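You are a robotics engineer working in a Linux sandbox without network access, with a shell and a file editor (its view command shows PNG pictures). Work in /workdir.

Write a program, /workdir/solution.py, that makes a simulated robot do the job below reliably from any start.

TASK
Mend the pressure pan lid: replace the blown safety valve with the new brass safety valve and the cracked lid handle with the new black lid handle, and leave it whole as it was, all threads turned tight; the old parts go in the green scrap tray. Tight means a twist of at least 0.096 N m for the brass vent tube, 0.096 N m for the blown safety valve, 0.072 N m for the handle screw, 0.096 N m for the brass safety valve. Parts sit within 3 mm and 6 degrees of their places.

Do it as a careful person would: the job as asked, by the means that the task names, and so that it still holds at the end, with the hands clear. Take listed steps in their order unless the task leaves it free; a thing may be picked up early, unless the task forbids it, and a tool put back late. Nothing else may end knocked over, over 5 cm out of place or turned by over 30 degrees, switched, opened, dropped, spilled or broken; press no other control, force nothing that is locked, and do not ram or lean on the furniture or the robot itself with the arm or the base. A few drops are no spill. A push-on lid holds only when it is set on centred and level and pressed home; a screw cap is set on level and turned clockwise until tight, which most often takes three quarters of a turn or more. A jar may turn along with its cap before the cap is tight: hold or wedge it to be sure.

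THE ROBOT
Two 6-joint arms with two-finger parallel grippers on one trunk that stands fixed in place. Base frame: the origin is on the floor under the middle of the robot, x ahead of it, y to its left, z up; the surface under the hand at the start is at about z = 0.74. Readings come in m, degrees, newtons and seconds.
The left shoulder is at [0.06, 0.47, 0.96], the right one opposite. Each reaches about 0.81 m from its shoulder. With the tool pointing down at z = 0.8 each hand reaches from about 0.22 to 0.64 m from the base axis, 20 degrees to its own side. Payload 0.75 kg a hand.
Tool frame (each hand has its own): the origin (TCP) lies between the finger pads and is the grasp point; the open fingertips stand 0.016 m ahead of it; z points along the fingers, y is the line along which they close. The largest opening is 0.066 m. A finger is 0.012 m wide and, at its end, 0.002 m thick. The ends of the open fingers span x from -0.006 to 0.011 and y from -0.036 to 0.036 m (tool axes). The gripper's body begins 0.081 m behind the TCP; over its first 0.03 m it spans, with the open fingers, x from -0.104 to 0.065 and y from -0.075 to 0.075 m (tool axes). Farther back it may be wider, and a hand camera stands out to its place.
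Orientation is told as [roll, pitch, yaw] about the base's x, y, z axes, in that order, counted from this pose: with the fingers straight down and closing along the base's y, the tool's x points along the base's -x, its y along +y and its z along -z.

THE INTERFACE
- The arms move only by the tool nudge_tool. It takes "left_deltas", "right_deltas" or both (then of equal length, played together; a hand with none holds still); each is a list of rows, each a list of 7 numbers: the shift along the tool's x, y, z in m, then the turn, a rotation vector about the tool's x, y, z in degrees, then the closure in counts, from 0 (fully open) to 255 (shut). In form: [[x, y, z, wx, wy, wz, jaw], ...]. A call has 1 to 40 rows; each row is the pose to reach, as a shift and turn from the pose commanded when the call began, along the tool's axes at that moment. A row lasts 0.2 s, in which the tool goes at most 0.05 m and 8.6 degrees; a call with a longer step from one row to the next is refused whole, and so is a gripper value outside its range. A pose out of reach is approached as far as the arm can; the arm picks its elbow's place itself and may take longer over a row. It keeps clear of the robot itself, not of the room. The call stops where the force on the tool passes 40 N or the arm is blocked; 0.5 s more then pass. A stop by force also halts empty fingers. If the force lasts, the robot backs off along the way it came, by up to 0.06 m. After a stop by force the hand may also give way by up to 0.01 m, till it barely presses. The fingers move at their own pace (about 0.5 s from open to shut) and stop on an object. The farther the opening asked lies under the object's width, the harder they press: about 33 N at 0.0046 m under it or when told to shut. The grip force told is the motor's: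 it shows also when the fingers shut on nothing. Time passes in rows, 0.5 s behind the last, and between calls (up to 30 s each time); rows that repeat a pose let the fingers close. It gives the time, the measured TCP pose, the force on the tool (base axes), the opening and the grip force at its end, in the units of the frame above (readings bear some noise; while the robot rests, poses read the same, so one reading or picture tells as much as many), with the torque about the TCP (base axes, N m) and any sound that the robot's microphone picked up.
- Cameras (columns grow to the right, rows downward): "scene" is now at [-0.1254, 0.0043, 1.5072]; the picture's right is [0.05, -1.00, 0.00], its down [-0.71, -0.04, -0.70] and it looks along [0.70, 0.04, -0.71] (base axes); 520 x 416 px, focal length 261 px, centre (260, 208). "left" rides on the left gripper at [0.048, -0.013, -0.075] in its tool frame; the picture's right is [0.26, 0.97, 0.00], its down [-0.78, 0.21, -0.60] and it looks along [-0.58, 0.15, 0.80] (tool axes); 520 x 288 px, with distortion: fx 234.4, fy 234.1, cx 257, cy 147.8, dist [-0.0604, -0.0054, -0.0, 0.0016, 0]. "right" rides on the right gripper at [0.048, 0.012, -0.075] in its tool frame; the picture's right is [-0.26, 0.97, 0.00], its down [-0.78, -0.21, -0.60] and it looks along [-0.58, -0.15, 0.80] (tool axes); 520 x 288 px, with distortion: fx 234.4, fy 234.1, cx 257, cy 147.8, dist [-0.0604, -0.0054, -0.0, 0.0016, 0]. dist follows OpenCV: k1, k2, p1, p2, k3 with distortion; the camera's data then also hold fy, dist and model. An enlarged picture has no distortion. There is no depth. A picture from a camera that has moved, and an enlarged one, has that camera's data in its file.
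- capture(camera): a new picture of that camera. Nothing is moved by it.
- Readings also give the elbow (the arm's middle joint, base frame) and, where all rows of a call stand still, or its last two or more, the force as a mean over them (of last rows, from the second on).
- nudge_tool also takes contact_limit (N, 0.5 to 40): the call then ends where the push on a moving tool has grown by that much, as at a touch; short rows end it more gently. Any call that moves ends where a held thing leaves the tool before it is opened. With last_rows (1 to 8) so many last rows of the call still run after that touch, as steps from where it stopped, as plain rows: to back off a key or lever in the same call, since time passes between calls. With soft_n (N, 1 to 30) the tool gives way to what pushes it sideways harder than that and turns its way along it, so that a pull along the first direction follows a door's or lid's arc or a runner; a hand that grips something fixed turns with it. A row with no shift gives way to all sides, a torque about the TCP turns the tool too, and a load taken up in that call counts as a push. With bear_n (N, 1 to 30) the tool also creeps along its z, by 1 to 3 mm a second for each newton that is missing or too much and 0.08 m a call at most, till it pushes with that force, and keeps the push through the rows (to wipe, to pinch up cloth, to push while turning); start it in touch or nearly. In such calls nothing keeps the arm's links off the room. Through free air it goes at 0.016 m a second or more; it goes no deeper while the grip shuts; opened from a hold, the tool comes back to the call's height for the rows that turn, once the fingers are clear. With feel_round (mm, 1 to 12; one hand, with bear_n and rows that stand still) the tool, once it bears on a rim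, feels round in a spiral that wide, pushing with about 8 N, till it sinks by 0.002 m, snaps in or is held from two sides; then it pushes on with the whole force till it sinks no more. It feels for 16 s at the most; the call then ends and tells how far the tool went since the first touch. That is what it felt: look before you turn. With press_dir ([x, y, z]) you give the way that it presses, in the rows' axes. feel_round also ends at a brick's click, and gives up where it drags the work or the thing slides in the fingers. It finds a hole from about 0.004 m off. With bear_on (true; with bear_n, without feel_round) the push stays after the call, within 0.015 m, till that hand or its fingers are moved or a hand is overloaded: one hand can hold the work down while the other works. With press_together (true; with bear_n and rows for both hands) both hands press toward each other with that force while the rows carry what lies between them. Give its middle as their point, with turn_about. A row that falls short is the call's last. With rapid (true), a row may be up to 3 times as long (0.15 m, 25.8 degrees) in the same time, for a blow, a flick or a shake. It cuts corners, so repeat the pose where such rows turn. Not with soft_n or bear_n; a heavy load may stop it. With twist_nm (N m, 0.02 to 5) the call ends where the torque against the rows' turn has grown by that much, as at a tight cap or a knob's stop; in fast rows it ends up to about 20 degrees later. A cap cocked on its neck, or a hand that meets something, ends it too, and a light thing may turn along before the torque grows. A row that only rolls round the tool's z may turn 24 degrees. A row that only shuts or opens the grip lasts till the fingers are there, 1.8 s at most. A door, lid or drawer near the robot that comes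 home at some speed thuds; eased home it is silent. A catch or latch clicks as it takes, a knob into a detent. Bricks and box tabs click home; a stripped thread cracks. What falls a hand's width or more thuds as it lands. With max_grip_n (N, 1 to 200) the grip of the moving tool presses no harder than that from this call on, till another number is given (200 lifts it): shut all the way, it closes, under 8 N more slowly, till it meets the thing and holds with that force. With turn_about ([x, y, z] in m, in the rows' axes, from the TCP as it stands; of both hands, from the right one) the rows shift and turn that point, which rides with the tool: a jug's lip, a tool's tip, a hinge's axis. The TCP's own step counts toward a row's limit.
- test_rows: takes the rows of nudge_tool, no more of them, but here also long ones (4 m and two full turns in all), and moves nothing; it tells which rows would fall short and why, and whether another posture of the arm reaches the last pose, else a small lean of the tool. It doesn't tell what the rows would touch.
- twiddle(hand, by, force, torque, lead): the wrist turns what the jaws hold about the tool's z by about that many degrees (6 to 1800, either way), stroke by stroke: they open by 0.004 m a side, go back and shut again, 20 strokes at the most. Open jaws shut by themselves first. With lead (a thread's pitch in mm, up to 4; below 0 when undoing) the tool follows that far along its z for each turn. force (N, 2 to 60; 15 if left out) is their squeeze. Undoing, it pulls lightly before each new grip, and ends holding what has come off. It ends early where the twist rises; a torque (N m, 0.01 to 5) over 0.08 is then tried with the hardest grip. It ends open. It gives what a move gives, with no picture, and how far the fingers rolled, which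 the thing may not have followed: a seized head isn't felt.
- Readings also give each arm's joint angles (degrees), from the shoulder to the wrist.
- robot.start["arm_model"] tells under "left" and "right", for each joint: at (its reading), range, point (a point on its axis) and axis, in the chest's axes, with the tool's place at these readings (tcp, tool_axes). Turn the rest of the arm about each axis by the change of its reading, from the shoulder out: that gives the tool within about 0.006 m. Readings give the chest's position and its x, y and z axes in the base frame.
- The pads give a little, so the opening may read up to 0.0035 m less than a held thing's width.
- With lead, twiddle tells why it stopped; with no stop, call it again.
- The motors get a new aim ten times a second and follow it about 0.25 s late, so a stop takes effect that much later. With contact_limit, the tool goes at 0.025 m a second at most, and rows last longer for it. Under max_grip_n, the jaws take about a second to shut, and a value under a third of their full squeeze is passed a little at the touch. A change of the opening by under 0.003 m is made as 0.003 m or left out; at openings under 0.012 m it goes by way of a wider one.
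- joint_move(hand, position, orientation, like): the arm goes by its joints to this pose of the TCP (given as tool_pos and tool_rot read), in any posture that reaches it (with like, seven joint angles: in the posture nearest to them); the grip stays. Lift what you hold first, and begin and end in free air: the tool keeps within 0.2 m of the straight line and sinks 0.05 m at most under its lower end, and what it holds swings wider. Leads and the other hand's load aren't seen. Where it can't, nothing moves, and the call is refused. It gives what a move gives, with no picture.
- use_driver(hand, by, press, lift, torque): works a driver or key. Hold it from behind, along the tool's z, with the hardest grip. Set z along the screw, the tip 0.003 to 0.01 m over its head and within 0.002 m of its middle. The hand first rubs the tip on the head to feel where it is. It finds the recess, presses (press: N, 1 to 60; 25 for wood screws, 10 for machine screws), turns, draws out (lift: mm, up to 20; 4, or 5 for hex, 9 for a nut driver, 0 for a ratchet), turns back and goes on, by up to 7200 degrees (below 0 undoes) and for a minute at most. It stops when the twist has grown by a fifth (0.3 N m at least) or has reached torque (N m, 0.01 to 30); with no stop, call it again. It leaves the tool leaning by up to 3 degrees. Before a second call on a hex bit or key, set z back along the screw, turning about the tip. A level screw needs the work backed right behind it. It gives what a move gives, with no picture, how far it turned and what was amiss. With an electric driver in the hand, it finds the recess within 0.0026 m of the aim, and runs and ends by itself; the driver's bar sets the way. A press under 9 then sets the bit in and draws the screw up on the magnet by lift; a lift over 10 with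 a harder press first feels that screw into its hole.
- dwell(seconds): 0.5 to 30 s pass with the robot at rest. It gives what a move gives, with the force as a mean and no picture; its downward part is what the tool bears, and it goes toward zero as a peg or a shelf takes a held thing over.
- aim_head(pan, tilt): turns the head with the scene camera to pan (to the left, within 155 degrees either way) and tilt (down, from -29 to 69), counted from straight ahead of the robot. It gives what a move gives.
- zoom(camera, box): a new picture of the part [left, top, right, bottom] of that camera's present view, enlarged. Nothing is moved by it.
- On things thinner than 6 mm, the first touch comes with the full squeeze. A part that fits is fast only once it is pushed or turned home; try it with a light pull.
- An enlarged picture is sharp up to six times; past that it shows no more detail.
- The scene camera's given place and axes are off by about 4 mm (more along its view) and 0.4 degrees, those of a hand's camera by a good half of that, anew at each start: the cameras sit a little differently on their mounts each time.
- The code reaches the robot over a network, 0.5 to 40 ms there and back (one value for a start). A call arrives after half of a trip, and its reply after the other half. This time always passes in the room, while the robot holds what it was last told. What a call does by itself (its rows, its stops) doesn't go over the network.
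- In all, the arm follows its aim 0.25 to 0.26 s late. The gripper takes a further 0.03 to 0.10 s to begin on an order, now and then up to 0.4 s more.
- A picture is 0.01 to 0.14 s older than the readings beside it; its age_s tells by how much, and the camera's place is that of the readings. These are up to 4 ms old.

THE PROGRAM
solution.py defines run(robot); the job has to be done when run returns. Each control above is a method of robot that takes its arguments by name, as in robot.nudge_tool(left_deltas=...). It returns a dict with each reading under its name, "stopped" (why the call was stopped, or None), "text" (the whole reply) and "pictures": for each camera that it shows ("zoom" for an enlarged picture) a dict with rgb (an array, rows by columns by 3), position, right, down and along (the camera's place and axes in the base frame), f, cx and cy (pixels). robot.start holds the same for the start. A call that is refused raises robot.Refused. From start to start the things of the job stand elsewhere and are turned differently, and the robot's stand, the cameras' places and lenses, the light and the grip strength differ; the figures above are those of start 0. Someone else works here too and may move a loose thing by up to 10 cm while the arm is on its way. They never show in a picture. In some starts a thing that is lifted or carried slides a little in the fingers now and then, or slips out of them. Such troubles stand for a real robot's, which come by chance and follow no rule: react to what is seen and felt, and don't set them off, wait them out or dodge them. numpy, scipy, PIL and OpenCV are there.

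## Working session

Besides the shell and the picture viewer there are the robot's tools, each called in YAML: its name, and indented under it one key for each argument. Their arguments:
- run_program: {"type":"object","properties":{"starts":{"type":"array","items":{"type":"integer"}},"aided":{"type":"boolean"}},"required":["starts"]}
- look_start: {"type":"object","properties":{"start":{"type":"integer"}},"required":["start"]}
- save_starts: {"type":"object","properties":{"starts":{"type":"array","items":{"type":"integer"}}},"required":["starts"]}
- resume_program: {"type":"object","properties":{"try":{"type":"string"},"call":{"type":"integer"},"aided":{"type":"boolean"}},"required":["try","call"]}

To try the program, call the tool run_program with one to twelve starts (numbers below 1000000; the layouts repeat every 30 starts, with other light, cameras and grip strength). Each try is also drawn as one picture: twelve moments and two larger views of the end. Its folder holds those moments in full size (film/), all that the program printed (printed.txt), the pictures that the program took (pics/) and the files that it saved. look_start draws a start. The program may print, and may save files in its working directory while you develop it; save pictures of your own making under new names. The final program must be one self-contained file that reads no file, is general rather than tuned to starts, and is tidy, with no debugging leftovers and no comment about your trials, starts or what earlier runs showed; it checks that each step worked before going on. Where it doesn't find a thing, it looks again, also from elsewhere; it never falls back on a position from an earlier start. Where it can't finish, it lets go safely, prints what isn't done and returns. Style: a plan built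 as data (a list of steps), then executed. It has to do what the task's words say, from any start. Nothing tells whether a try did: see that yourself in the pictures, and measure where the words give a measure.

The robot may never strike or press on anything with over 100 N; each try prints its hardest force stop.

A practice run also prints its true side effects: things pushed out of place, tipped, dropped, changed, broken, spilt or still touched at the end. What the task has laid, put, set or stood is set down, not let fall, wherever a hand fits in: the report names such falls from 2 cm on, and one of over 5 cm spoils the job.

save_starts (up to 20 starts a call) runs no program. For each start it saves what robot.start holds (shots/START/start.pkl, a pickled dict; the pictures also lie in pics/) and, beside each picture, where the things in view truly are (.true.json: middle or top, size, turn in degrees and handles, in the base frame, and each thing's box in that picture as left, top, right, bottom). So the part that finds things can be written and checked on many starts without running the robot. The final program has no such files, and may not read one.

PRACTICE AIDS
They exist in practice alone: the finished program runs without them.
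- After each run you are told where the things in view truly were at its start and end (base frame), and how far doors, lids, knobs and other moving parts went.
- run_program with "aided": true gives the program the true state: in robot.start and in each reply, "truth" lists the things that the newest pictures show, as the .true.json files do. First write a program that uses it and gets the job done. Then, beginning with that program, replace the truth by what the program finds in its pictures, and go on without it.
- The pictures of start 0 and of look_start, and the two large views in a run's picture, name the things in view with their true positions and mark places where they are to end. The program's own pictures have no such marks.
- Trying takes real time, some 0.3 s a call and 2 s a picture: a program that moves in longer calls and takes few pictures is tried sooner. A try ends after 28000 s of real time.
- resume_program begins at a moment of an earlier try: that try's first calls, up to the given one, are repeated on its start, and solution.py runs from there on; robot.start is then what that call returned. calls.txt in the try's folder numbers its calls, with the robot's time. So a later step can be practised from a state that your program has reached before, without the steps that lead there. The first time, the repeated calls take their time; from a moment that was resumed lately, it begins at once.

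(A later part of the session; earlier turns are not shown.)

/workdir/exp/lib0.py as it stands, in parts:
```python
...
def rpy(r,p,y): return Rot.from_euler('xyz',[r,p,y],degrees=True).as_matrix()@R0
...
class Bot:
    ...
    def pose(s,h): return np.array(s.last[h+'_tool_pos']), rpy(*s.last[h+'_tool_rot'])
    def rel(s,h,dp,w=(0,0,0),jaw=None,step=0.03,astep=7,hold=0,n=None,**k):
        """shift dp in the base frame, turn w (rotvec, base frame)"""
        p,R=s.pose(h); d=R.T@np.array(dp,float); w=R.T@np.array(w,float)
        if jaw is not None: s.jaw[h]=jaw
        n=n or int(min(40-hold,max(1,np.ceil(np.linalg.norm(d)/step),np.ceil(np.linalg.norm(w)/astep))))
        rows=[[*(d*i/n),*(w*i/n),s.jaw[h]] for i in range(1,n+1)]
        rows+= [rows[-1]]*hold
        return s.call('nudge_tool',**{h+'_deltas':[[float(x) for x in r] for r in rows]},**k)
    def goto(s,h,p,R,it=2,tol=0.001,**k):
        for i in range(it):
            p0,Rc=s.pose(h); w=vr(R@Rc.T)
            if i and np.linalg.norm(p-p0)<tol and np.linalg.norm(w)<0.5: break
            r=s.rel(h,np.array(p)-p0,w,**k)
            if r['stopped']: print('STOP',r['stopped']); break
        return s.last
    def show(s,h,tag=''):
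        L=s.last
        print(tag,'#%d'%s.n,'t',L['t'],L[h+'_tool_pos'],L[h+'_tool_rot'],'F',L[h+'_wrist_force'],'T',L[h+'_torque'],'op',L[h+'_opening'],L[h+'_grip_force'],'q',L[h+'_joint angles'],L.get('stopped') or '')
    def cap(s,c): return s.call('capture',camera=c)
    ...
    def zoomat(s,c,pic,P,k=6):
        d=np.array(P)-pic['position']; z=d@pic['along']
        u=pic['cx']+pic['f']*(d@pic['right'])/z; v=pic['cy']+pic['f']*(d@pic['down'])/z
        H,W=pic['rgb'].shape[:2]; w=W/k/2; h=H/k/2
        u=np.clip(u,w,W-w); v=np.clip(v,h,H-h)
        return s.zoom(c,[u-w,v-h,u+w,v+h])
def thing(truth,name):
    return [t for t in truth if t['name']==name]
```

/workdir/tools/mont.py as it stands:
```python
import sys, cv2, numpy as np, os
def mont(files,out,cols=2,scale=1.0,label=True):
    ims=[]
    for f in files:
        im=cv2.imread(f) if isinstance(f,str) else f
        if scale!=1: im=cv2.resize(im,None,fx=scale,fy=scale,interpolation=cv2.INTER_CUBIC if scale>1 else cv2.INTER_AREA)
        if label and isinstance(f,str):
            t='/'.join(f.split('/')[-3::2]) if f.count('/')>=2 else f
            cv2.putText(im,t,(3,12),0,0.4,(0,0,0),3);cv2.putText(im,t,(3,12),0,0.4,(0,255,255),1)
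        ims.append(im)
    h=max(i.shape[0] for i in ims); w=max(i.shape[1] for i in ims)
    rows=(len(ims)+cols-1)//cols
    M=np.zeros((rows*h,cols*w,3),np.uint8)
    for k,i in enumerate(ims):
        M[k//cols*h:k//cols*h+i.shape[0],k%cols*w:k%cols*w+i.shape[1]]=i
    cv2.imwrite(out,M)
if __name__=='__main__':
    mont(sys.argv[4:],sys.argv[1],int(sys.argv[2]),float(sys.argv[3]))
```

run_program:
  starts: [1,2,3,4,5,7,8,9,10,11,13,19]
  aided: true

```text
start 1: the program ran to its end; ended at 5 s after 6 calls; force stops 0; side effects: none; picture: runs/004_start1/film.png
truly, at the start (base frame, m): pressure pan lid middle [0.484, 0.082, 0.76], turned -119.0 degrees; black lid handle middle [0.471, 0.443, 0.773], turned 7.0 degrees; steel hand guard middle [0.441, 0.005, 0.801], turned -119.0 degrees; small whistle weight middle [0.489, 0.092, 0.802], turned -119.0 degrees; cracked lid handle middle [0.419, -0.034, 0.769], turned -119.0 degrees; scrap tray top [0.469, -0.243, 0.744], turned -87.0 degrees; green scrap tray middle [0.469, -0.243, 0.755], turned -87.0 degrees; cross screwdriver middle [0.486, 0.317, 0.759], turned 7.0 degrees
truly, at the end (base frame, m): pressure pan lid middle [0.484, 0.082, 0.76], turned -119.0 degrees; black lid handle middle [0.471, 0.443, 0.773], turned 7.0 degrees; steel hand guard middle [0.441, 0.005, 0.801], turned -119.0 degrees; small whistle weight middle [0.489, 0.092, 0.802], turned -119.0 degrees; brass safety valve middle [0.53, 0.556, 0.749], turned 106.0 degrees; handle screw middle [0.447, 0.017, 0.785], turned -119.0 degrees; cracked lid handle middle [0.419, -0.034, 0.769], turned -119.0 degrees; scrap tray top [0.469, -0.243, 0.744], turned -87.0 degrees; green scrap tray middle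 [0.469, -0.243, 0.755], turned -87.0 degrees; cross screwdriver middle [0.486, 0.317, 0.759], turned 7.0 degrees; repair tray middle [0.479, 0.379, 0.76], turned -83.0 degrees
[{'name': 'brass safety valve', 'centre': [0.53, 0.556, 0.749], 'size': [0.021, 0.018, 0.019], 'yaw': 106.0, 'tilt': 0, 'foot_top_z': [0.74, 0.759]}]

start 2: the program ran to its end; ended at 5 s after 6 calls; force stops 0; side effects: none; picture: runs/004_start2/film.png
truly, at the start (base frame, m): pressure pan lid middle [0.449, 0.103, 0.76], turned -117.0 degrees; black lid handle middle [0.456, 0.473, 0.773], turned -3.0 degrees; steel hand guard middle [0.408, 0.025, 0.801], turned -117.0 degrees; small whistle weight middle [0.454, 0.114, 0.802], turned -117.0 degrees; brass safety valve middle [0.266, 0.32, 0.749], turned 134.0 degrees; handle screw middle [0.415, 0.037, 0.785], turned -117.0 degrees; handle screw middle [0.404, 0.016, 0.785], turned -117.0 degrees; blown safety valve middle [0.433, 0.073, 0.779], turned -117.0 degrees; cracked lid handle middle [0.388, -0.014, 0.769], turned -117.0 degrees; scrap tray top [0.442, -0.237, 0.744], turned -82.0 degrees; cross screwdriver middle [0.45, 0.346, 0.759], turned -3.0 degrees; repair tray middle [0.453, 0.408, 0.76], turned -93.0 degrees; green scrap tray middle [0.442, -0.237, 0.755], turned -82.0 degrees
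truly, at the end (base frame, m): pressure pan lid middle [0.449, 0.103, 0.76], turned -117.0 degrees; black lid handle middle [0.456, 0.473, 0.773], turned -3.0 degrees; steel hand guard middle [0.408, 0.025, 0.801], turned -117.0 degrees; small whistle weight middle [0.454, 0.114, 0.802], turned -117.0 degrees; brass safety valve middle [0.266, 0.32, 0.749], turned 134.0 degrees; handle screw middle [0.415, 0.037, 0.785], turned -117.0 degrees; handle screw middle [0.404, 0.016, 0.785], turned -117.0 degrees; blown safety valve middle [0.433, 0.073, 0.779], turned -117.0 degrees; cracked lid handle middle [0.388, -0.014, 0.769], turned -117.0 degrees; scrap tray top [0.442, -0.237, 0.744], turned -82.0 degrees; green scrap tray middle [0.442, -0.237, 0.755], turned -82.0 degrees; cross screwdriver middle [0.45, 0.346, 0.759], turned -3.0 degrees
[{'name': 'brass safety valve', 'centre': [0.266, 0.32, 0.749], 'size': [0.021, 0.018, 0.019], 'yaw': 134.0, 'tilt': 0, 'foot_top_z': [0.74, 0.759]}]

start 3: the program ran to its end; ended at 5 s after 6 calls; force stops 0; side effects: none; picture: runs/004_start3/film.png
truly, at the start (base frame, m): pressure pan lid middle [0.43, 0.115, 0.76], turned -57.0 degrees; black lid handle middle [0.455, 0.471, 0.773], turned -4.0 degrees; steel hand guard middle [0.478, 0.04, 0.801], turned -57.0 degrees; small whistle weight middle [0.424, 0.125, 0.802], turned -57.0 degrees; brass safety valve middle [0.409, 0.578, 0.749], turned 77.0 degrees; handle screw middle [0.47, 0.052, 0.785], turned -57.0 degrees; cracked lid handle middle [0.501, 0.003, 0.769], turned -57.0 degrees; scrap tray top [0.433, -0.207, 0.744], turned -91.0 degrees; cross screwdriver middle [0.446, 0.344, 0.759], turned -4.0 degrees; repair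 tray middle [0.45, 0.406, 0.76], turned -94.0 degrees; green scrap tray middle [0.433, -0.207, 0.755], turned -91.0 degrees; pan lid leaflet middle [0.749, 0.076, 0.873], turned -86.0 degrees
truly, at the end (base frame, m): pressure pan lid middle [0.43, 0.115, 0.76], turned -57.0 degrees; black lid handle middle [0.455, 0.471, 0.773], turned -4.0 degrees; steel hand guard middle [0.478, 0.04, 0.801], turned -57.0 degrees; small whistle weight middle [0.424, 0.125, 0.802], turned -57.0 degrees; brass safety valve middle [0.409, 0.578, 0.749], turned 77.0 degrees; handle screw middle [0.47, 0.052, 0.785], turned -57.0 degrees; handle screw middle [0.483, 0.032, 0.785], turned -57.0 degrees; cracked lid handle middle [0.501, 0.003, 0.769], turned -57.0 degrees; scrap tray top [0.433, -0.207, 0.744], turned -91.0 degrees; green scrap tray middle [0.433, -0.207, 0.755], turned -91.0 degrees; cross screwdriver middle [0.446, 0.344, 0.759], turned -4.0 degrees
[{'name': 'brass safety valve', 'centre': [0.409, 0.578, 0.749], 'size': [0.021, 0.018, 0.019], 'yaw': 77.0, 'tilt': 90, 'foot_top_z': [0.735, 0.762]}]

start 4: the program ran to its end; ended at 5 s after 6 calls; force stops 0; side effects: none; picture: runs/004_start4/film.png
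truly, at the start (base frame, m): pressure pan lid middle [0.443, 0.066, 0.76], turned -122.0 degrees; black lid handle middle [0.512, 0.435, 0.773], turned 2.0 degrees; steel hand guard middle [0.396, -0.009, 0.801], turned -122.0 degrees; small whistle weight middle [0.449, 0.076, 0.802], turned -122.0 degrees; brass safety valve middle [0.37, 0.379, 0.753], turned -92.0 degrees; handle screw middle [0.403, 0.003, 0.785], turned -122.0 degrees; handle screw middle [0.391, -0.017, 0.785], turned -122.0 degrees; cracked lid handle middle [0.373, -0.046, 0.769], turned -122.0 degrees; scrap tray top [0.53, -0.251, 0.744], turned -89.0 degrees; green scrap tray middle [0.53, -0.251, 0.755], turned -89.0 degrees; cross screwdriver middle [0.517, 0.308, 0.759], turned 2.0 degrees
truly, at the end (base frame, m): pressure pan lid middle [0.443, 0.066, 0.76], turned -122.0 degrees; black lid handle middle [0.512, 0.435, 0.773], turned 2.0 degrees; steel hand guard middle [0.396, -0.009, 0.801], turned -122.0 degrees; small whistle weight middle [0.449, 0.076, 0.802], turned -122.0 degrees; brass safety valve middle [0.37, 0.379, 0.753], turned -92.0 degrees; cracked lid handle middle [0.373, -0.046, 0.769], turned -122.0 degrees; scrap tray top [0.53, -0.251, 0.744], turned -89.0 degrees; green scrap tray middle [0.53, -0.251, 0.755], turned -89.0 degrees; cross screwdriver middle [0.517, 0.308, 0.759], turned 2.0 degrees
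[{'name': 'brass safety valve', 'centre': [0.37, 0.379, 0.753], 'size': [0.021, 0.018, 0.019], 'yaw': -92.0, 'tilt': 44, 'foot_top_z': [0.739, 0.767]}]

start 5: the program ran to its end; ended at 6 s after 6 calls; force stops 0; side effects: none; picture: runs/004_start5/film.png
truly, at the start (base frame, m): pressure pan lid middle [0.421, 0.212, 0.76], turned -87.0 degrees; black lid handle middle [0.46, 0.572, 0.773], turned -2.0 degrees; steel hand guard middle [0.425, 0.124, 0.801], turned -87.0 degrees; brass vent tube middle [0.42, 0.224, 0.787], turned -87.0 degrees; small whistle weight middle [0.42, 0.224, 0.802], turned -87.0 degrees; brass safety valve middle [0.311, 0.43, 0.753], turned -100.0 degrees; handle screw middle [0.424, 0.138, 0.785], turned -87.0 degrees; handle screw middle [0.425, 0.114, 0.785], turned -87.0 degrees; blown safety valve middle [0.422, 0.178, 0.779], turned -87.0 degrees; cracked lid handle middle [0.427, 0.08, 0.769], turned -87.0 degrees; scrap tray top [0.437, -0.151, 0.744], turned -87.0 degrees; green scrap tray middle [0.437, -0.151, 0.755], turned -87.0 degrees; cross screwdriver middle [0.456, 0.445, 0.759], turned -2.0 degrees; repair tray middle [0.458, 0.507, 0.76], turned -92.0 degrees
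truly, at the end (base frame, m): pressure pan lid middle [0.421, 0.212, 0.76], turned -87.0 degrees; black lid handle middle [0.46, 0.572, 0.773], turned -2.0 degrees; steel hand guard middle [0.425, 0.124, 0.801], turned -87.0 degrees; small whistle weight middle [0.42, 0.224, 0.802], turned -87.0 degrees; brass safety valve middle [0.311, 0.43, 0.753], turned -100.0 degrees; handle screw middle [0.424, 0.138, 0.785], turned -87.0 degrees; handle screw middle [0.425, 0.114, 0.785], turned -87.0 degrees; cracked lid handle middle [0.427, 0.08, 0.769], turned -87.0 degrees; scrap tray top [0.437, -0.151, 0.744], turned -87.0 degrees; green scrap tray middle [0.437, -0.151, 0.755], turned -87.0 degrees
[{'name': 'brass safety valve', 'centre': [0.311, 0.43, 0.753], 'size': [0.021, 0.018, 0.019], 'yaw': -100.0, 'tilt': 0, 'foot_top_z': [0.744, 0.763]}]

start 7: the program ran to its end; ended at 5 s after 6 calls; force stops 0; side effects: none; picture: runs/004_start7/film.png
truly, at the start (base frame, m): pressure pan lid middle [0.421, 0.051, 0.76], turned -119.0 degrees; black lid handle middle [0.399, 0.408, 0.773], turned 0.0 degrees; steel hand guard middle [0.378, -0.026, 0.801], turned -119.0 degrees; small whistle weight middle [0.426, 0.061, 0.802], turned -119.0 degrees; brass safety valve middle [0.404, 0.475, 0.749], turned -7.0 degrees; handle screw middle [0.385, -0.014, 0.785], turned -119.0 degrees; handle screw middle [0.373, -0.035, 0.785], turned -119.0 degrees; cracked lid handle middle [0.357, -0.065, 0.769], turned -119.0 degrees; scrap tray top [0.425, -0.293, 0.744], turned -90.0 degrees; green scrap tray middle [0.425, -0.293, 0.755], turned -90.0 degrees; cross screwdriver middle [0.399, 0.281, 0.759], turned 0.0 degrees; repair tray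 middle [0.399, 0.343, 0.76], turned -90.0 degrees
truly, at the end (base frame, m): pressure pan lid middle [0.421, 0.051, 0.76], turned -119.0 degrees; black lid handle middle [0.399, 0.408, 0.773], turned 0.0 degrees; steel hand guard middle [0.378, -0.026, 0.801], turned -119.0 degrees; small whistle weight middle [0.426, 0.061, 0.802], turned -119.0 degrees; brass safety valve middle [0.404, 0.475, 0.749], turned -7.0 degrees; handle screw middle [0.385, -0.014, 0.785], turned -119.0 degrees; cracked lid handle middle [0.357, -0.065, 0.769], turned -119.0 degrees; scrap tray top [0.425, -0.293, 0.744], turned -90.0 degrees; green scrap tray middle [0.425, -0.293, 0.755], turned -90.0 degrees; cross screwdriver middle [0.399, 0.281, 0.759], turned 0.0 degrees; repair tray middle [0.399, 0.343, 0.76], turned -90.0 degrees
[{'name': 'brass safety valve', 'centre': [0.404, 0.475, 0.749], 'size': [0.021, 0.018, 0.019], 'yaw': -7.0, 'tilt': 0, 'foot_top_z': [0.74, 0.759]}]

start 8: the program ran to its end; ended at 6 s after 6 calls; force stops 0; side effects: none; picture: runs/004_start8/film.png
truly, at the start (base frame, m): pressure pan lid middle [0.406, 0.211, 0.76], turned -65.0 degrees; black lid handle middle [0.442, 0.571, 0.773], turned 6.0 degrees; steel hand guard middle [0.443, 0.131, 0.801], turned -65.0 degrees; brass vent tube middle [0.401, 0.222, 0.787], turned -65.0 degrees; small whistle weight middle [0.401, 0.222, 0.802], turned -65.0 degrees; brass safety valve middle [0.464, 0.425, 0.758], turned -126.0 degrees; handle screw middle [0.438, 0.144, 0.785], turned -65.0 degrees; handle screw middle [0.448, 0.122, 0.785], turned -65.0 degrees; blown safety valve middle [0.421, 0.18, 0.779], turned -65.0 degrees; cracked lid handle middle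 [0.462, 0.091, 0.769], turned -65.0 degrees; scrap tray top [0.472, -0.132, 0.744], turned -90.0 degrees; green scrap tray middle [0.472, -0.132, 0.755], turned -90.0 degrees; cross screwdriver middle [0.454, 0.444, 0.759], turned 5.0 degrees; repair tray middle [0.449, 0.506, 0.76], turned -85.0 degrees
truly, at the end (base frame, m): pressure pan lid middle [0.406, 0.211, 0.76], turned -65.0 degrees; black lid handle middle [0.442, 0.571, 0.773], turned 6.0 degrees; steel hand guard middle [0.443, 0.131, 0.801], turned -65.0 degrees; small whistle weight middle [0.401, 0.222, 0.802], turned -65.0 degrees; brass safety valve middle [0.464, 0.425, 0.758], turned -126.0 degrees; handle screw middle [0.438, 0.144, 0.785], turned -65.0 degrees; handle screw middle [0.448, 0.122, 0.785], turned -65.0 degrees; cracked lid handle middle [0.462, 0.091, 0.769], turned -65.0 degrees; scrap tray top [0.472, -0.132, 0.744], turned -90.0 degrees; green scrap tray middle [0.472, -0.132, 0.755], turned -90.0 degrees
[{'name': 'brass safety valve', 'centre': [0.464, 0.425, 0.758], 'size': [0.021, 0.018, 0.019], 'yaw': -126.0, 'tilt': 134, 'foot_top_z': [0.741, 0.774]}]

start 9: the program ran to its end; ended at 5 s after 6 calls; force stops 0; side effects: none; picture: runs/004_start9/film.png
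truly, at the start (base frame, m): pressure pan lid middle [0.471, 0.181, 0.76], turned -70.0 degrees; black lid handle middle [0.499, 0.513, 0.773], turned -1.0 degrees; steel hand guard middle [0.502, 0.098, 0.801], turned -70.0 degrees; brass vent tube middle [0.467, 0.192, 0.787], turned -70.0 degrees; small whistle weight middle [0.467, 0.192, 0.802], turned -70.0 degrees; brass safety valve middle [0.447, 0.574, 0.749], turned 134.0 degrees; blown safety valve middle [0.483, 0.149, 0.779], turned -70.0 degrees; cracked lid handle middle [0.517, 0.057, 0.769], turned -70.0 degrees; scrap tray top [0.487, -0.151, 0.744], turned -90.0 degrees; green scrap tray middle [0.487, -0.151, 0.755], turned -90.0 degrees; cross screwdriver middle [0.498, 0.386, 0.759], turned -1.0 degrees; repair tray middle [0.499, 0.448, 0.76], turned -91.0 degrees
truly, at the end (base frame, m): pressure pan lid middle [0.471, 0.181, 0.76], turned -70.0 degrees; black lid handle middle [0.499, 0.513, 0.773], turned -1.0 degrees; steel hand guard middle [0.502, 0.098, 0.801], turned -70.0 degrees; small whistle weight middle [0.467, 0.192, 0.802], turned -70.0 degrees; brass safety valve middle [0.447, 0.574, 0.749], turned 134.0 degrees; cracked lid handle middle [0.517, 0.057, 0.769], turned -70.0 degrees; scrap tray top [0.487, -0.151, 0.744], turned -90.0 degrees; green scrap tray middle [0.487, -0.151, 0.755], turned -90.0 degrees
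[{'name': 'brass safety valve', 'centre': [0.447, 0.574, 0.749], 'size': [0.021, 0.018, 0.019], 'yaw': 134.0, 'tilt': 90, 'foot_top_z': [0.74, 0.758]}]

start 10: the program ran to its end; ended at 5 s after 6 calls; force stops 0; side effects: none; picture: runs/004_start10/film.png
truly, at the start (base frame, m): pressure pan lid middle [0.497, 0.13, 0.76], turned -92.0 degrees; black lid handle middle [0.423, 0.472, 0.773], turned 6.0 degrees; steel hand guard middle [0.494, 0.041, 0.801], turned -92.0 degrees; small whistle weight middle [0.498, 0.141, 0.802], turned -92.0 degrees; brass safety valve middle [0.272, 0.395, 0.762], turned -60.0 degrees; cracked lid handle middle [0.493, -0.003, 0.769], turned -92.0 degrees; scrap tray top [0.466, -0.228, 0.744], turned -91.0 degrees; green scrap tray middle [0.466, -0.228, 0.755], turned -91.0 degrees; cross screwdriver middle [0.436, 0.345, 0.759], turned 6.0 degrees; repair tray middle [0.429, 0.407, 0.76], turned -84.0 degrees
truly, at the end (base frame, m): pressure pan lid middle [0.497, 0.13, 0.76], turned -92.0 degrees; black lid handle middle [0.423, 0.472, 0.773], turned 6.0 degrees; steel hand guard middle [0.494, 0.041, 0.801], turned -92.0 degrees; small whistle weight middle [0.498, 0.141, 0.802], turned -92.0 degrees; brass safety valve middle [0.272, 0.395, 0.762], turned -60.0 degrees; cracked lid handle middle [0.493, -0.003, 0.769], turned -92.0 degrees; scrap tray top [0.466, -0.228, 0.744], turned -91.0 degrees; green scrap tray middle [0.466, -0.228, 0.755], turned -91.0 degrees; cross screwdriver middle [0.436, 0.345, 0.759], turned 6.0 degrees
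[{'name': 'brass safety valve', 'centre': [0.272, 0.395, 0.762], 'size': [0.021, 0.018, 0.019], 'yaw': -60.0, 'tilt': 0, 'foot_top_z': [0.753, 0.772]}]

start 11: the program ran to its end; ended at 5 s after 6 calls; force stops 0; side effects: none; picture: runs/004_start11/film.png
truly, at the start (base frame, m): pressure pan lid middle [0.473, 0.154, 0.76], turned -97.0 degrees; black lid handle middle [0.539, 0.519, 0.773], turned 1.0 degrees; steel hand guard middle [0.463, 0.066, 0.801], turned -97.0 degrees; small whistle weight middle [0.475, 0.166, 0.802], turned -97.0 degrees; cracked lid handle middle [0.458, 0.023, 0.769], turned -97.0 degrees; scrap tray top [0.545, -0.19, 0.744], turned -90.0 degrees; green scrap tray middle [0.545, -0.19, 0.755], turned -90.0 degrees
truly, at the end (base frame, m): pressure pan lid middle [0.473, 0.154, 0.76], turned -97.0 degrees; black lid handle middle [0.539, 0.519, 0.773], turned 1.0 degrees; steel hand guard middle [0.463, 0.066, 0.801], turned -97.0 degrees; small whistle weight middle [0.475, 0.166, 0.802], turned -97.0 degrees; brass safety valve middle [0.572, 0.607, 0.749], turned 93.0 degrees; cracked lid handle middle [0.458, 0.023, 0.769], turned -97.0 degrees; scrap tray top [0.545, -0.19, 0.744], turned -90.0 degrees; green scrap tray middle [0.545, -0.19, 0.755], turned -90.0 degrees
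[{'name': 'brass safety valve', 'centre': [0.572, 0.607, 0.749], 'size': [0.021, 0.018, 0.019], 'yaw': 93.0, 'tilt': 0, 'foot_top_z': [0.74, 0.759]}]

start 13: the program ran to its end; ended at 5 s after 6 calls; force stops 0; side effects: none; picture: runs/004_start13/film.png
truly, at the start (base frame, m): pressure pan lid middle [0.411, 0.093, 0.76], turned -115.0 degrees; black lid handle middle [0.458, 0.483, 0.773], turned -3.0 degrees; steel hand guard middle [0.374, 0.013, 0.801], turned -115.0 degrees; small whistle weight middle [0.416, 0.103, 0.802], turned -115.0 degrees; brass safety valve middle [0.301, 0.504, 0.762], turned -115.0 degrees; handle screw middle [0.38, 0.026, 0.785], turned -115.0 degrees; blown safety valve middle [0.397, 0.062, 0.779], turned -115.0 degrees; cracked lid handle middle [0.355, -0.027, 0.769], turned -115.0 degrees; scrap tray top [0.449, -0.248, 0.744], turned -89.0 degrees; cross screwdriver middle [0.451, 0.356, 0.759], turned -3.0 degrees; repair tray middle [0.454, 0.418, 0.76], turned -93.0 degrees; green scrap tray middle [0.449, -0.248, 0.755], turned -89.0 degrees; pan lid leaflet middle [0.772, 0.102, 0.873], turned -84.0 degrees
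truly, at the end (base frame, m): pressure pan lid middle [0.411, 0.093, 0.76], turned -115.0 degrees; black lid handle middle [0.458, 0.483, 0.773], turned -3.0 degrees; steel hand guard middle [0.374, 0.013, 0.801], turned -115.0 degrees; small whistle weight middle [0.416, 0.103, 0.802], turned -115.0 degrees; brass safety valve middle [0.301, 0.504, 0.762], turned -115.0 degrees; handle screw middle [0.38, 0.026, 0.785], turned -115.0 degrees; blown safety valve middle [0.397, 0.062, 0.779], turned -115.0 degrees; cracked lid handle middle [0.355, -0.027, 0.769], turned -115.0 degrees; scrap tray top [0.449, -0.248, 0.744], turned -89.0 degrees; green scrap tray middle [0.449, -0.248, 0.755], turned -89.0 degrees; cross screwdriver middle [0.451, 0.356, 0.759], turned -3.0 degrees
[{'name': 'brass safety valve', 'centre': [0.301, 0.504, 0.762], 'size': [0.021, 0.018, 0.019], 'yaw': -115.0, 'tilt': 0, 'foot_top_z': [0.753, 0.772]}]

start 19: the program ran to its end; ended at 5 s after 6 calls; force stops 0; side effects: none; picture: runs/004_start19/film.png
truly, at the start (base frame, m): pressure pan lid middle [0.446, 0.127, 0.76], turned -84.0 degrees; black lid handle middle [0.446, 0.458, 0.773], turned 1.0 degrees; steel hand guard middle [0.456, 0.039, 0.801], turned -84.0 degrees; small whistle weight middle [0.445, 0.138, 0.802], turned -84.0 degrees; cracked lid handle middle [0.461, -0.005, 0.769], turned -84.0 degrees; scrap tray top [0.448, -0.228, 0.744], turned -92.0 degrees; cross screwdriver middle [0.448, 0.331, 0.759], turned 1.0 degrees; green scrap tray middle [0.448, -0.228, 0.755], turned -92.0 degrees; repair tray middle [0.447, 0.393, 0.76], turned -89.0 degrees
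truly, at the end (base frame, m): pressure pan lid middle [0.446, 0.127, 0.76], turned -84.0 degrees; black lid handle middle [0.446, 0.458, 0.773], turned 1.0 degrees; steel hand guard middle [0.456, 0.039, 0.801], turned -84.0 degrees; small whistle weight middle [0.445, 0.138, 0.802], turned -84.0 degrees; brass safety valve middle [0.523, 0.533, 0.749], turned 121.0 degrees; cracked lid handle middle [0.461, -0.005, 0.769], turned -84.0 degrees; scrap tray top [0.448, -0.228, 0.744], turned -92.0 degrees; green scrap tray middle [0.448, -0.228, 0.755], turned -92.0 degrees; cross screwdriver middle [0.448, 0.331, 0.759], turned 1.0 degrees; repair tray middle [0.447, 0.393, 0.76], turned -89.0 degrees
[{'name': 'brass safety valve', 'centre': [0.523, 0.533, 0.749], 'size': [0.021, 0.018, 0.019], 'yaw': 121.0, 'tilt': 0, 'foot_top_z': [0.74, 0.759]}]
```

```bash
cd /workdir; python3 tools/mont.py view/a.png 4 0.75 $(for s in 1 2 3 4 5 7 8 9 10 11 13 19; do echo runs/004_start$s/pics/005_zoom.png; done); python3 tools/mont.py view/b.png 4 0.6 $(for s in 1 2 3 4 5 7 8 9 10 11 13 19; do echo runs/004_start$s/pics/006_zoom.png; done)
```

```text
[ WARN:0@0.009] global loadsave.cpp:275 findDecoder imread_('runs/004_start1/pics/005_zoom.png'): can't open/read file: check file path/integrity
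Traceback (most recent call last):
  File "/workdir/tools/mont.py", line 18, in <module>
    mont(sys.argv[4:],sys.argv[1],int(sys.argv[2]),float(sys.argv[3]))
    ~~~~^^^^^^^^^^^^^^^^^^^^^^^^^^^^^^^^^^^^^^^^^^^^^^^^^^^^^^^^^^^^^^
  File "/workdir/tools/mont.py", line 6, in mont
    if scale!=1: im=cv2.resize(im,None,fx=scale,fy=scale,interpolation=cv2.INTER_CUBIC if scale>1 else cv2.INTER_AREA)
                    ~~~~~~~~~~^^^^^^^^^^^^^^^^^^^^^^^^^^^^^^^^^^^^^^^^^^^^^^^^^^^^^^^^^^^^^^^^^^^^^^^^^^^^^^^^^^^^^^^^
cv2.error: OpenCV(4.12.0) /io/opencv/modules/imgproc/src/resize.cpp:4208: error: (-215:Assertion failed) !ssize.empty() in function 'resize'
```

View /workdir/view/a.png

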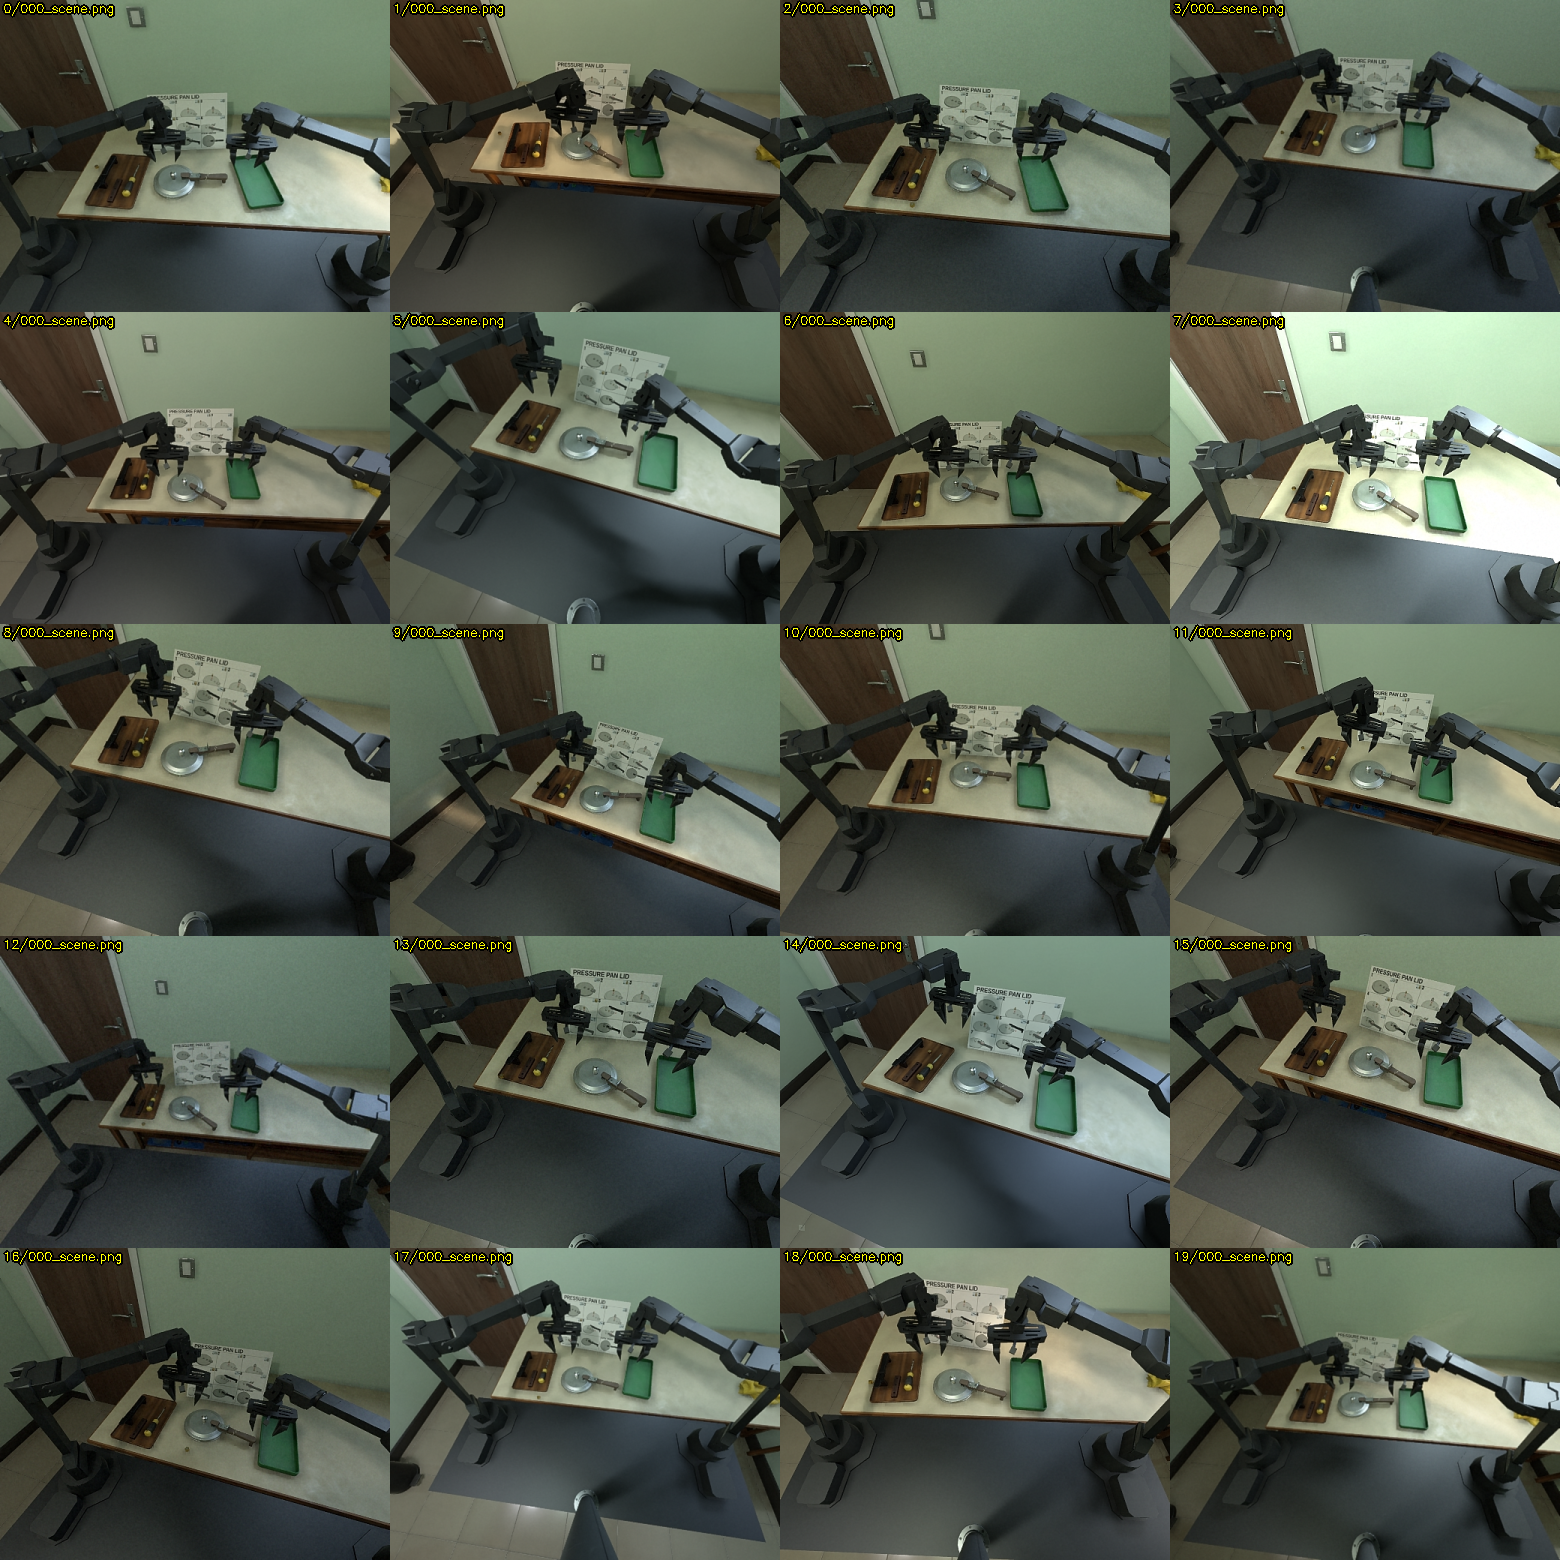

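View /workdir/view/b.png

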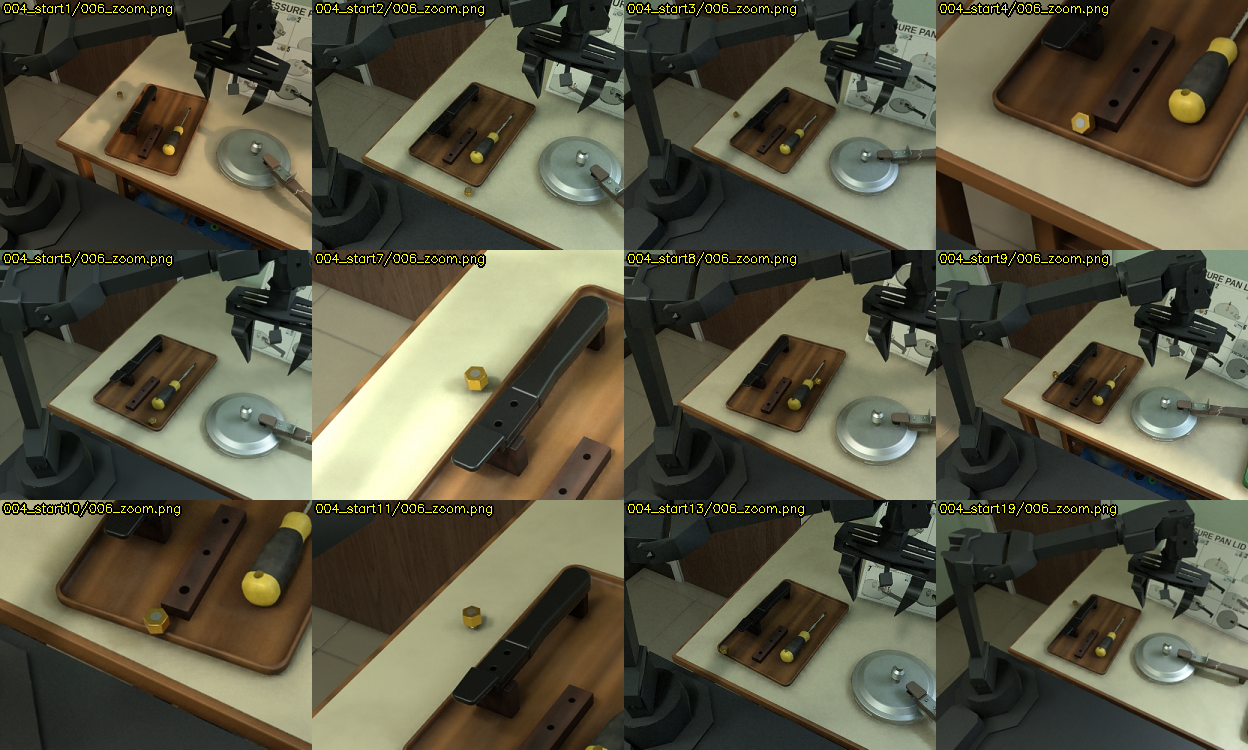

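```bash
cd /workdir; ls runs/004_start1/pics runs/004_start4/pics | grep png | tr '\n' ' '; python3 tools/mont.py view/b.png 4 0.6 $(for s in 1 2 3 4 5 7 8 9 10 11 13 19; do ls runs/004_start$s/pics/*_zoom.png | tail -1; done)
```

```text
000_left.png 000_right.png 000_scene.png 005_scene.png 006_zoom.png 007_zoom.png 000_left.png 000_right.png 000_scene.png 004_scene.png 005_zoom.png 006_zoom.png 
```

View /workdir/view/b.png

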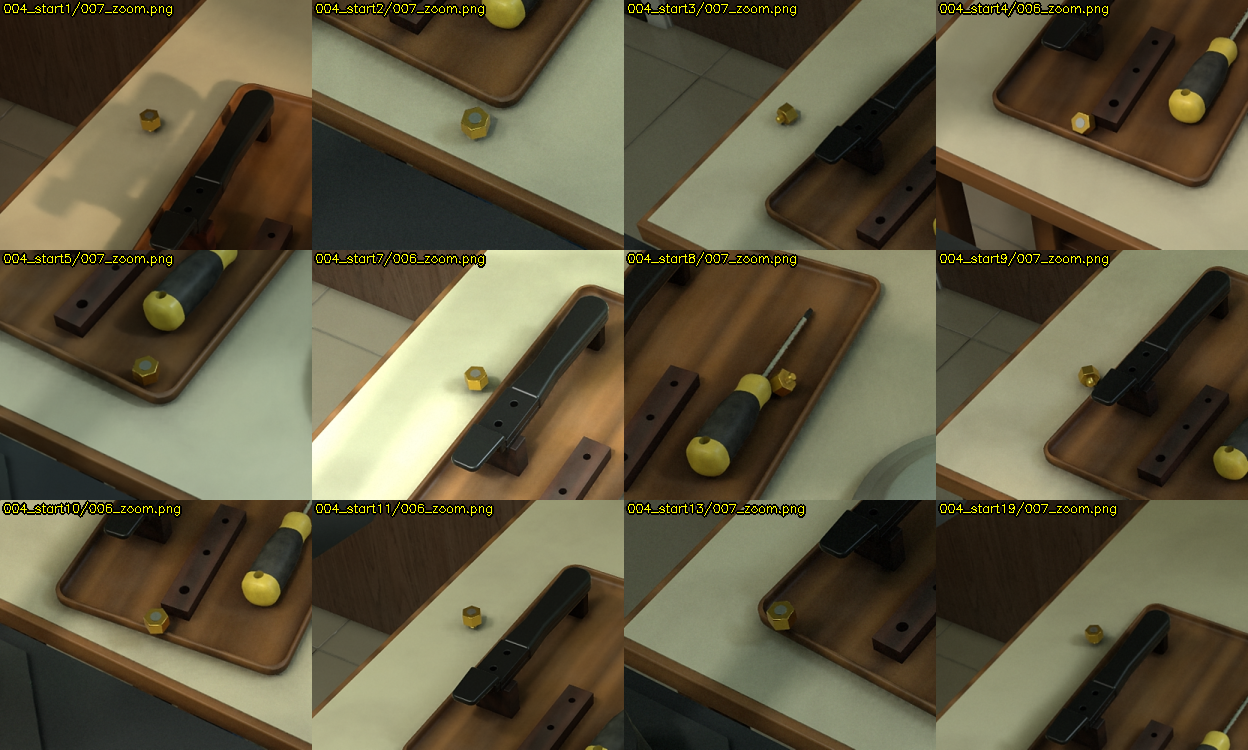

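```bash
cd /workdir; cat > exp/e2.py <<'EOF'
def run(robot):
    b=Bot(robot)
    T=robot.start['truth']
    w=np.array(thing(T,'small whistle weight')[0]['centre']); yaw=thing(T,'pressure pan lid')[0]['yaw']
    ex=np.array([np.cos(np.radians(yaw)),np.sin(np.radians(yaw)),0]); ez=np.array([0,0,1.])
    O=np.array([w[0],w[1],0.74])
    b.goto('right',np.array([0.3,-0.4,1.05]),rpy(0,0,0),it=1)
    def view(p,R,zs=()):
        b.goto('left',p,R,it=3); b.show('left',str(p))
        r=b.cap('left'); pic=r['pictures']['left']
        for P,k in zs: b.zoomat('left',pic,P,k)
    S=O+0.097*ex+0.052*ez
    view(O+0.10*ex+0.20*ez,rpy(0,0,yaw),[(O+0.06*ex+0.03*ez,1.5)])
    view(O+0.10*ex+0.13*ez,rpy(0,0,yaw),[(S,3)])
    view(O+0.086*ex+0.09*ez,rpy(0,0,yaw),[(S,3)])
    b.rel('left',[0,0,0],jaw=210,hold=4); b.show('left'); r=b.cap('left');b.zoomat('left',r['pictures']['left'],b.pose('left')[0]-0.016*ez,3)
    b.rel('left',[0,0,0],jaw=255,hold=4); b.show('left'); r=b.cap('left');b.zoomat('left',r['pictures']['left'],b.pose('left')[0]-0.016*ez,3)
    r=b.cap('scene'); b.zoomat('scene',r['pictures']['scene'],b.pose('left')[0]+0.03*ez,5)
    b.rel('left',[0,0,0.03],jaw=0,hold=1)
    view(O+0.09*ex+0.12*ez,rpy(0,0,yaw+90),[(S,2.5)])
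    r=b.cap('scene'); b.zoomat('scene',r['pictures']['scene'],b.pose('left')[0]+0.03*ez,5)
    view(O+0.09*ex+0.16*ez+[-0.04,0,0],rpy(0,-25,yaw+90),[(S,2.5)])
    view(O+0.09*ex+0.12*ez+[-0.06,0,0],rpy(0,-25,yaw+90),[(S,2.5)])
EOF
cat exp/lib0.py exp/e2.py > solution.py
```

```text
(no output)
```

run_program:
  starts: [0]
  aided: true

```text
start 0: the program ran to its end; ended at 27 s after 41 calls; force stops 0; side effects: none; picture: runs/005_start0/film.png
truly, at the start (base frame, m): pressure pan lid middle [0.438, 0.129, 0.76], turned -87.0 degrees; black lid handle middle [0.442, 0.469, 0.773], turned -2.0 degrees; steel hand guard middle [0.442, 0.041, 0.801], turned -87.0 degrees; small whistle weight middle [0.437, 0.14, 0.802], turned -87.0 degrees; handle screw middle [0.441, 0.055, 0.785], turned -87.0 degrees; cracked lid handle middle [0.444, -0.003, 0.769], turned -87.0 degrees; scrap tray top [0.463, -0.25, 0.744], turned -79.0 degrees; green scrap tray middle [0.463, -0.25, 0.755], turned -79.0 degrees; cross screwdriver middle [0.437, 0.343, 0.759], turned -2.0 degrees; repair tray middle [0.44, 0.405, 0.76], turned -92.0 degrees
truly, at the end (base frame, m): pressure pan lid middle [0.438, 0.129, 0.76], turned -87.0 degrees; black lid handle middle [0.442, 0.469, 0.773], turned -2.0 degrees; steel hand guard middle [0.442, 0.041, 0.801], turned -87.0 degrees; brass vent tube middle [0.437, 0.14, 0.787], turned -87.0 degrees; small whistle weight middle [0.437, 0.14, 0.802], turned -87.0 degrees; brass safety valve middle [0.502, 0.551, 0.749], turned -84.0 degrees; handle screw middle [0.441, 0.055, 0.785], turned -87.0 degrees; handle screw middle [0.443, 0.031, 0.785], turned -87.0 degrees; blown safety valve middle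 [0.439, 0.095, 0.779], turned -87.0 degrees; cracked lid handle middle [0.444, -0.003, 0.769], turned -87.0 degrees; scrap tray top [0.463, -0.25, 0.744], turned -79.0 degrees; cross screwdriver middle [0.437, 0.343, 0.759], turned -2.0 degrees; green scrap tray middle [0.463, -0.25, 0.755], turned -79.0 degrees; pan lid leaflet middle [0.758, 0.094, 0.873], turned -84.0 degrees; repair tray middle [0.44, 0.405, 0.76], turned -92.0 degrees
[0.4422 0.0401 0.94  ] #4 t 6.9 [0.4418, 0.0402, 0.9322] [-0.4, 0.6, -87.1] F [0.6, -2.2, -3.4] T [-0.19, -0.07, -0.04] op 0.0661 0.0 q [48.4, 56.3, 0.0, 23.1, -0.1, 101.3, -38.8] 
[0.4422 0.0401 0.87  ] #9 t 9.8 [0.4435, 0.0409, 0.8725] [0.0, -0.3, -87.0] F [2.1, -1.4, -2.2] T [-0.14, -0.07, 0.0] op 0.0661 0.1 q [48.1, 53.0, 0.0, 41.1, 0.1, 85.8, -38.9] 
[0.4415 0.0541 0.83  ] #14 t 12.3 [0.4415, 0.0546, 0.8287] [0.0, 0.2, -86.9] F [5.7, -7.1, -3.6] T [-0.18, -0.04, 0.0] op 0.0661 0.1 q [47.5, 51.9, 0.0, 51.5, -0.2, 76.8, -39.5] 
 #17 t 14.4 [0.4421, 0.0551, 0.8302] [0.2, 0.2, -87.0] F [10.5, -10.6, -2.6] T [0.11, 0.05, 0.03] op 0.0118 0.1 q [47.4, 51.7, 0.0, 51.7, -0.3, 76.7, -39.5] 
 #20 t 16.2 [0.4421, 0.0552, 0.8306] [0.2, 0.2, -87.0] F [8.9, -9.9, -1.3] T [0.09, 0.03, 0.02] op 0.0 25.9 q [47.4, 51.6, 0.0, 51.7, -0.3, 76.7, -39.6] 
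[0.4417 0.0501 0.86  ] #28 t 21.8 [0.4409, 0.0499, 0.857] [0.1, 0.2, 3.1] F [-6.9, 7.8, -0.5] T [-0.18, -0.12, -0.05] op 0.0658 0.2 q [47.8, 51.2, 0.0, 47.3, 0.1, 81.7, 50.8] 
[0.4017 0.0501 0.9   ] #35 t 24.7 [0.4018, 0.0522, 0.8995] [0.4, -25.2, 3.1] F [1.0, -0.7, -3.7] T [-0.19, -0.01, -0.05] op 0.0658 0.1 q [58.8, 32.8, 0.0, 76.5, -25.6, 61.1, 72.5] 
[0.3817 0.0501 0.86  ] #39 t 26.5 [0.3813, 0.0499, 0.8606] [-0.2, -25.1, 3.0] F [-1.0, 1.0, 2.5] T [0.03, -0.07, -0.04] op 0.0658 0.1 q [60.8, 34.0, 0.0, 82.5, -27.6, 54.9, 78.1]
```

```bash
cd /workdir; ls runs/005_start0/pics | grep png | tr '\n' ' '; P=runs/005_start0/pics;  python3 tools/mont.py view/a.png 3 1 $(ls $P/*.png | tail -n +4 | grep -v scene | head -18)
```

```text
000_left.png 000_right.png 000_scene.png 006_left.png 007_zoom.png 011_left.png 012_zoom.png 017_left.png 018_zoom.png 020_left.png 021_zoom.png 024_left.png 025_zoom.png 026_scene.png 027_zoom.png 033_left.png 034_zoom.png 035_scene.png 036_zoom.png 040_left.png 041_zoom.png 044_left.png 045_zoom.png 
```

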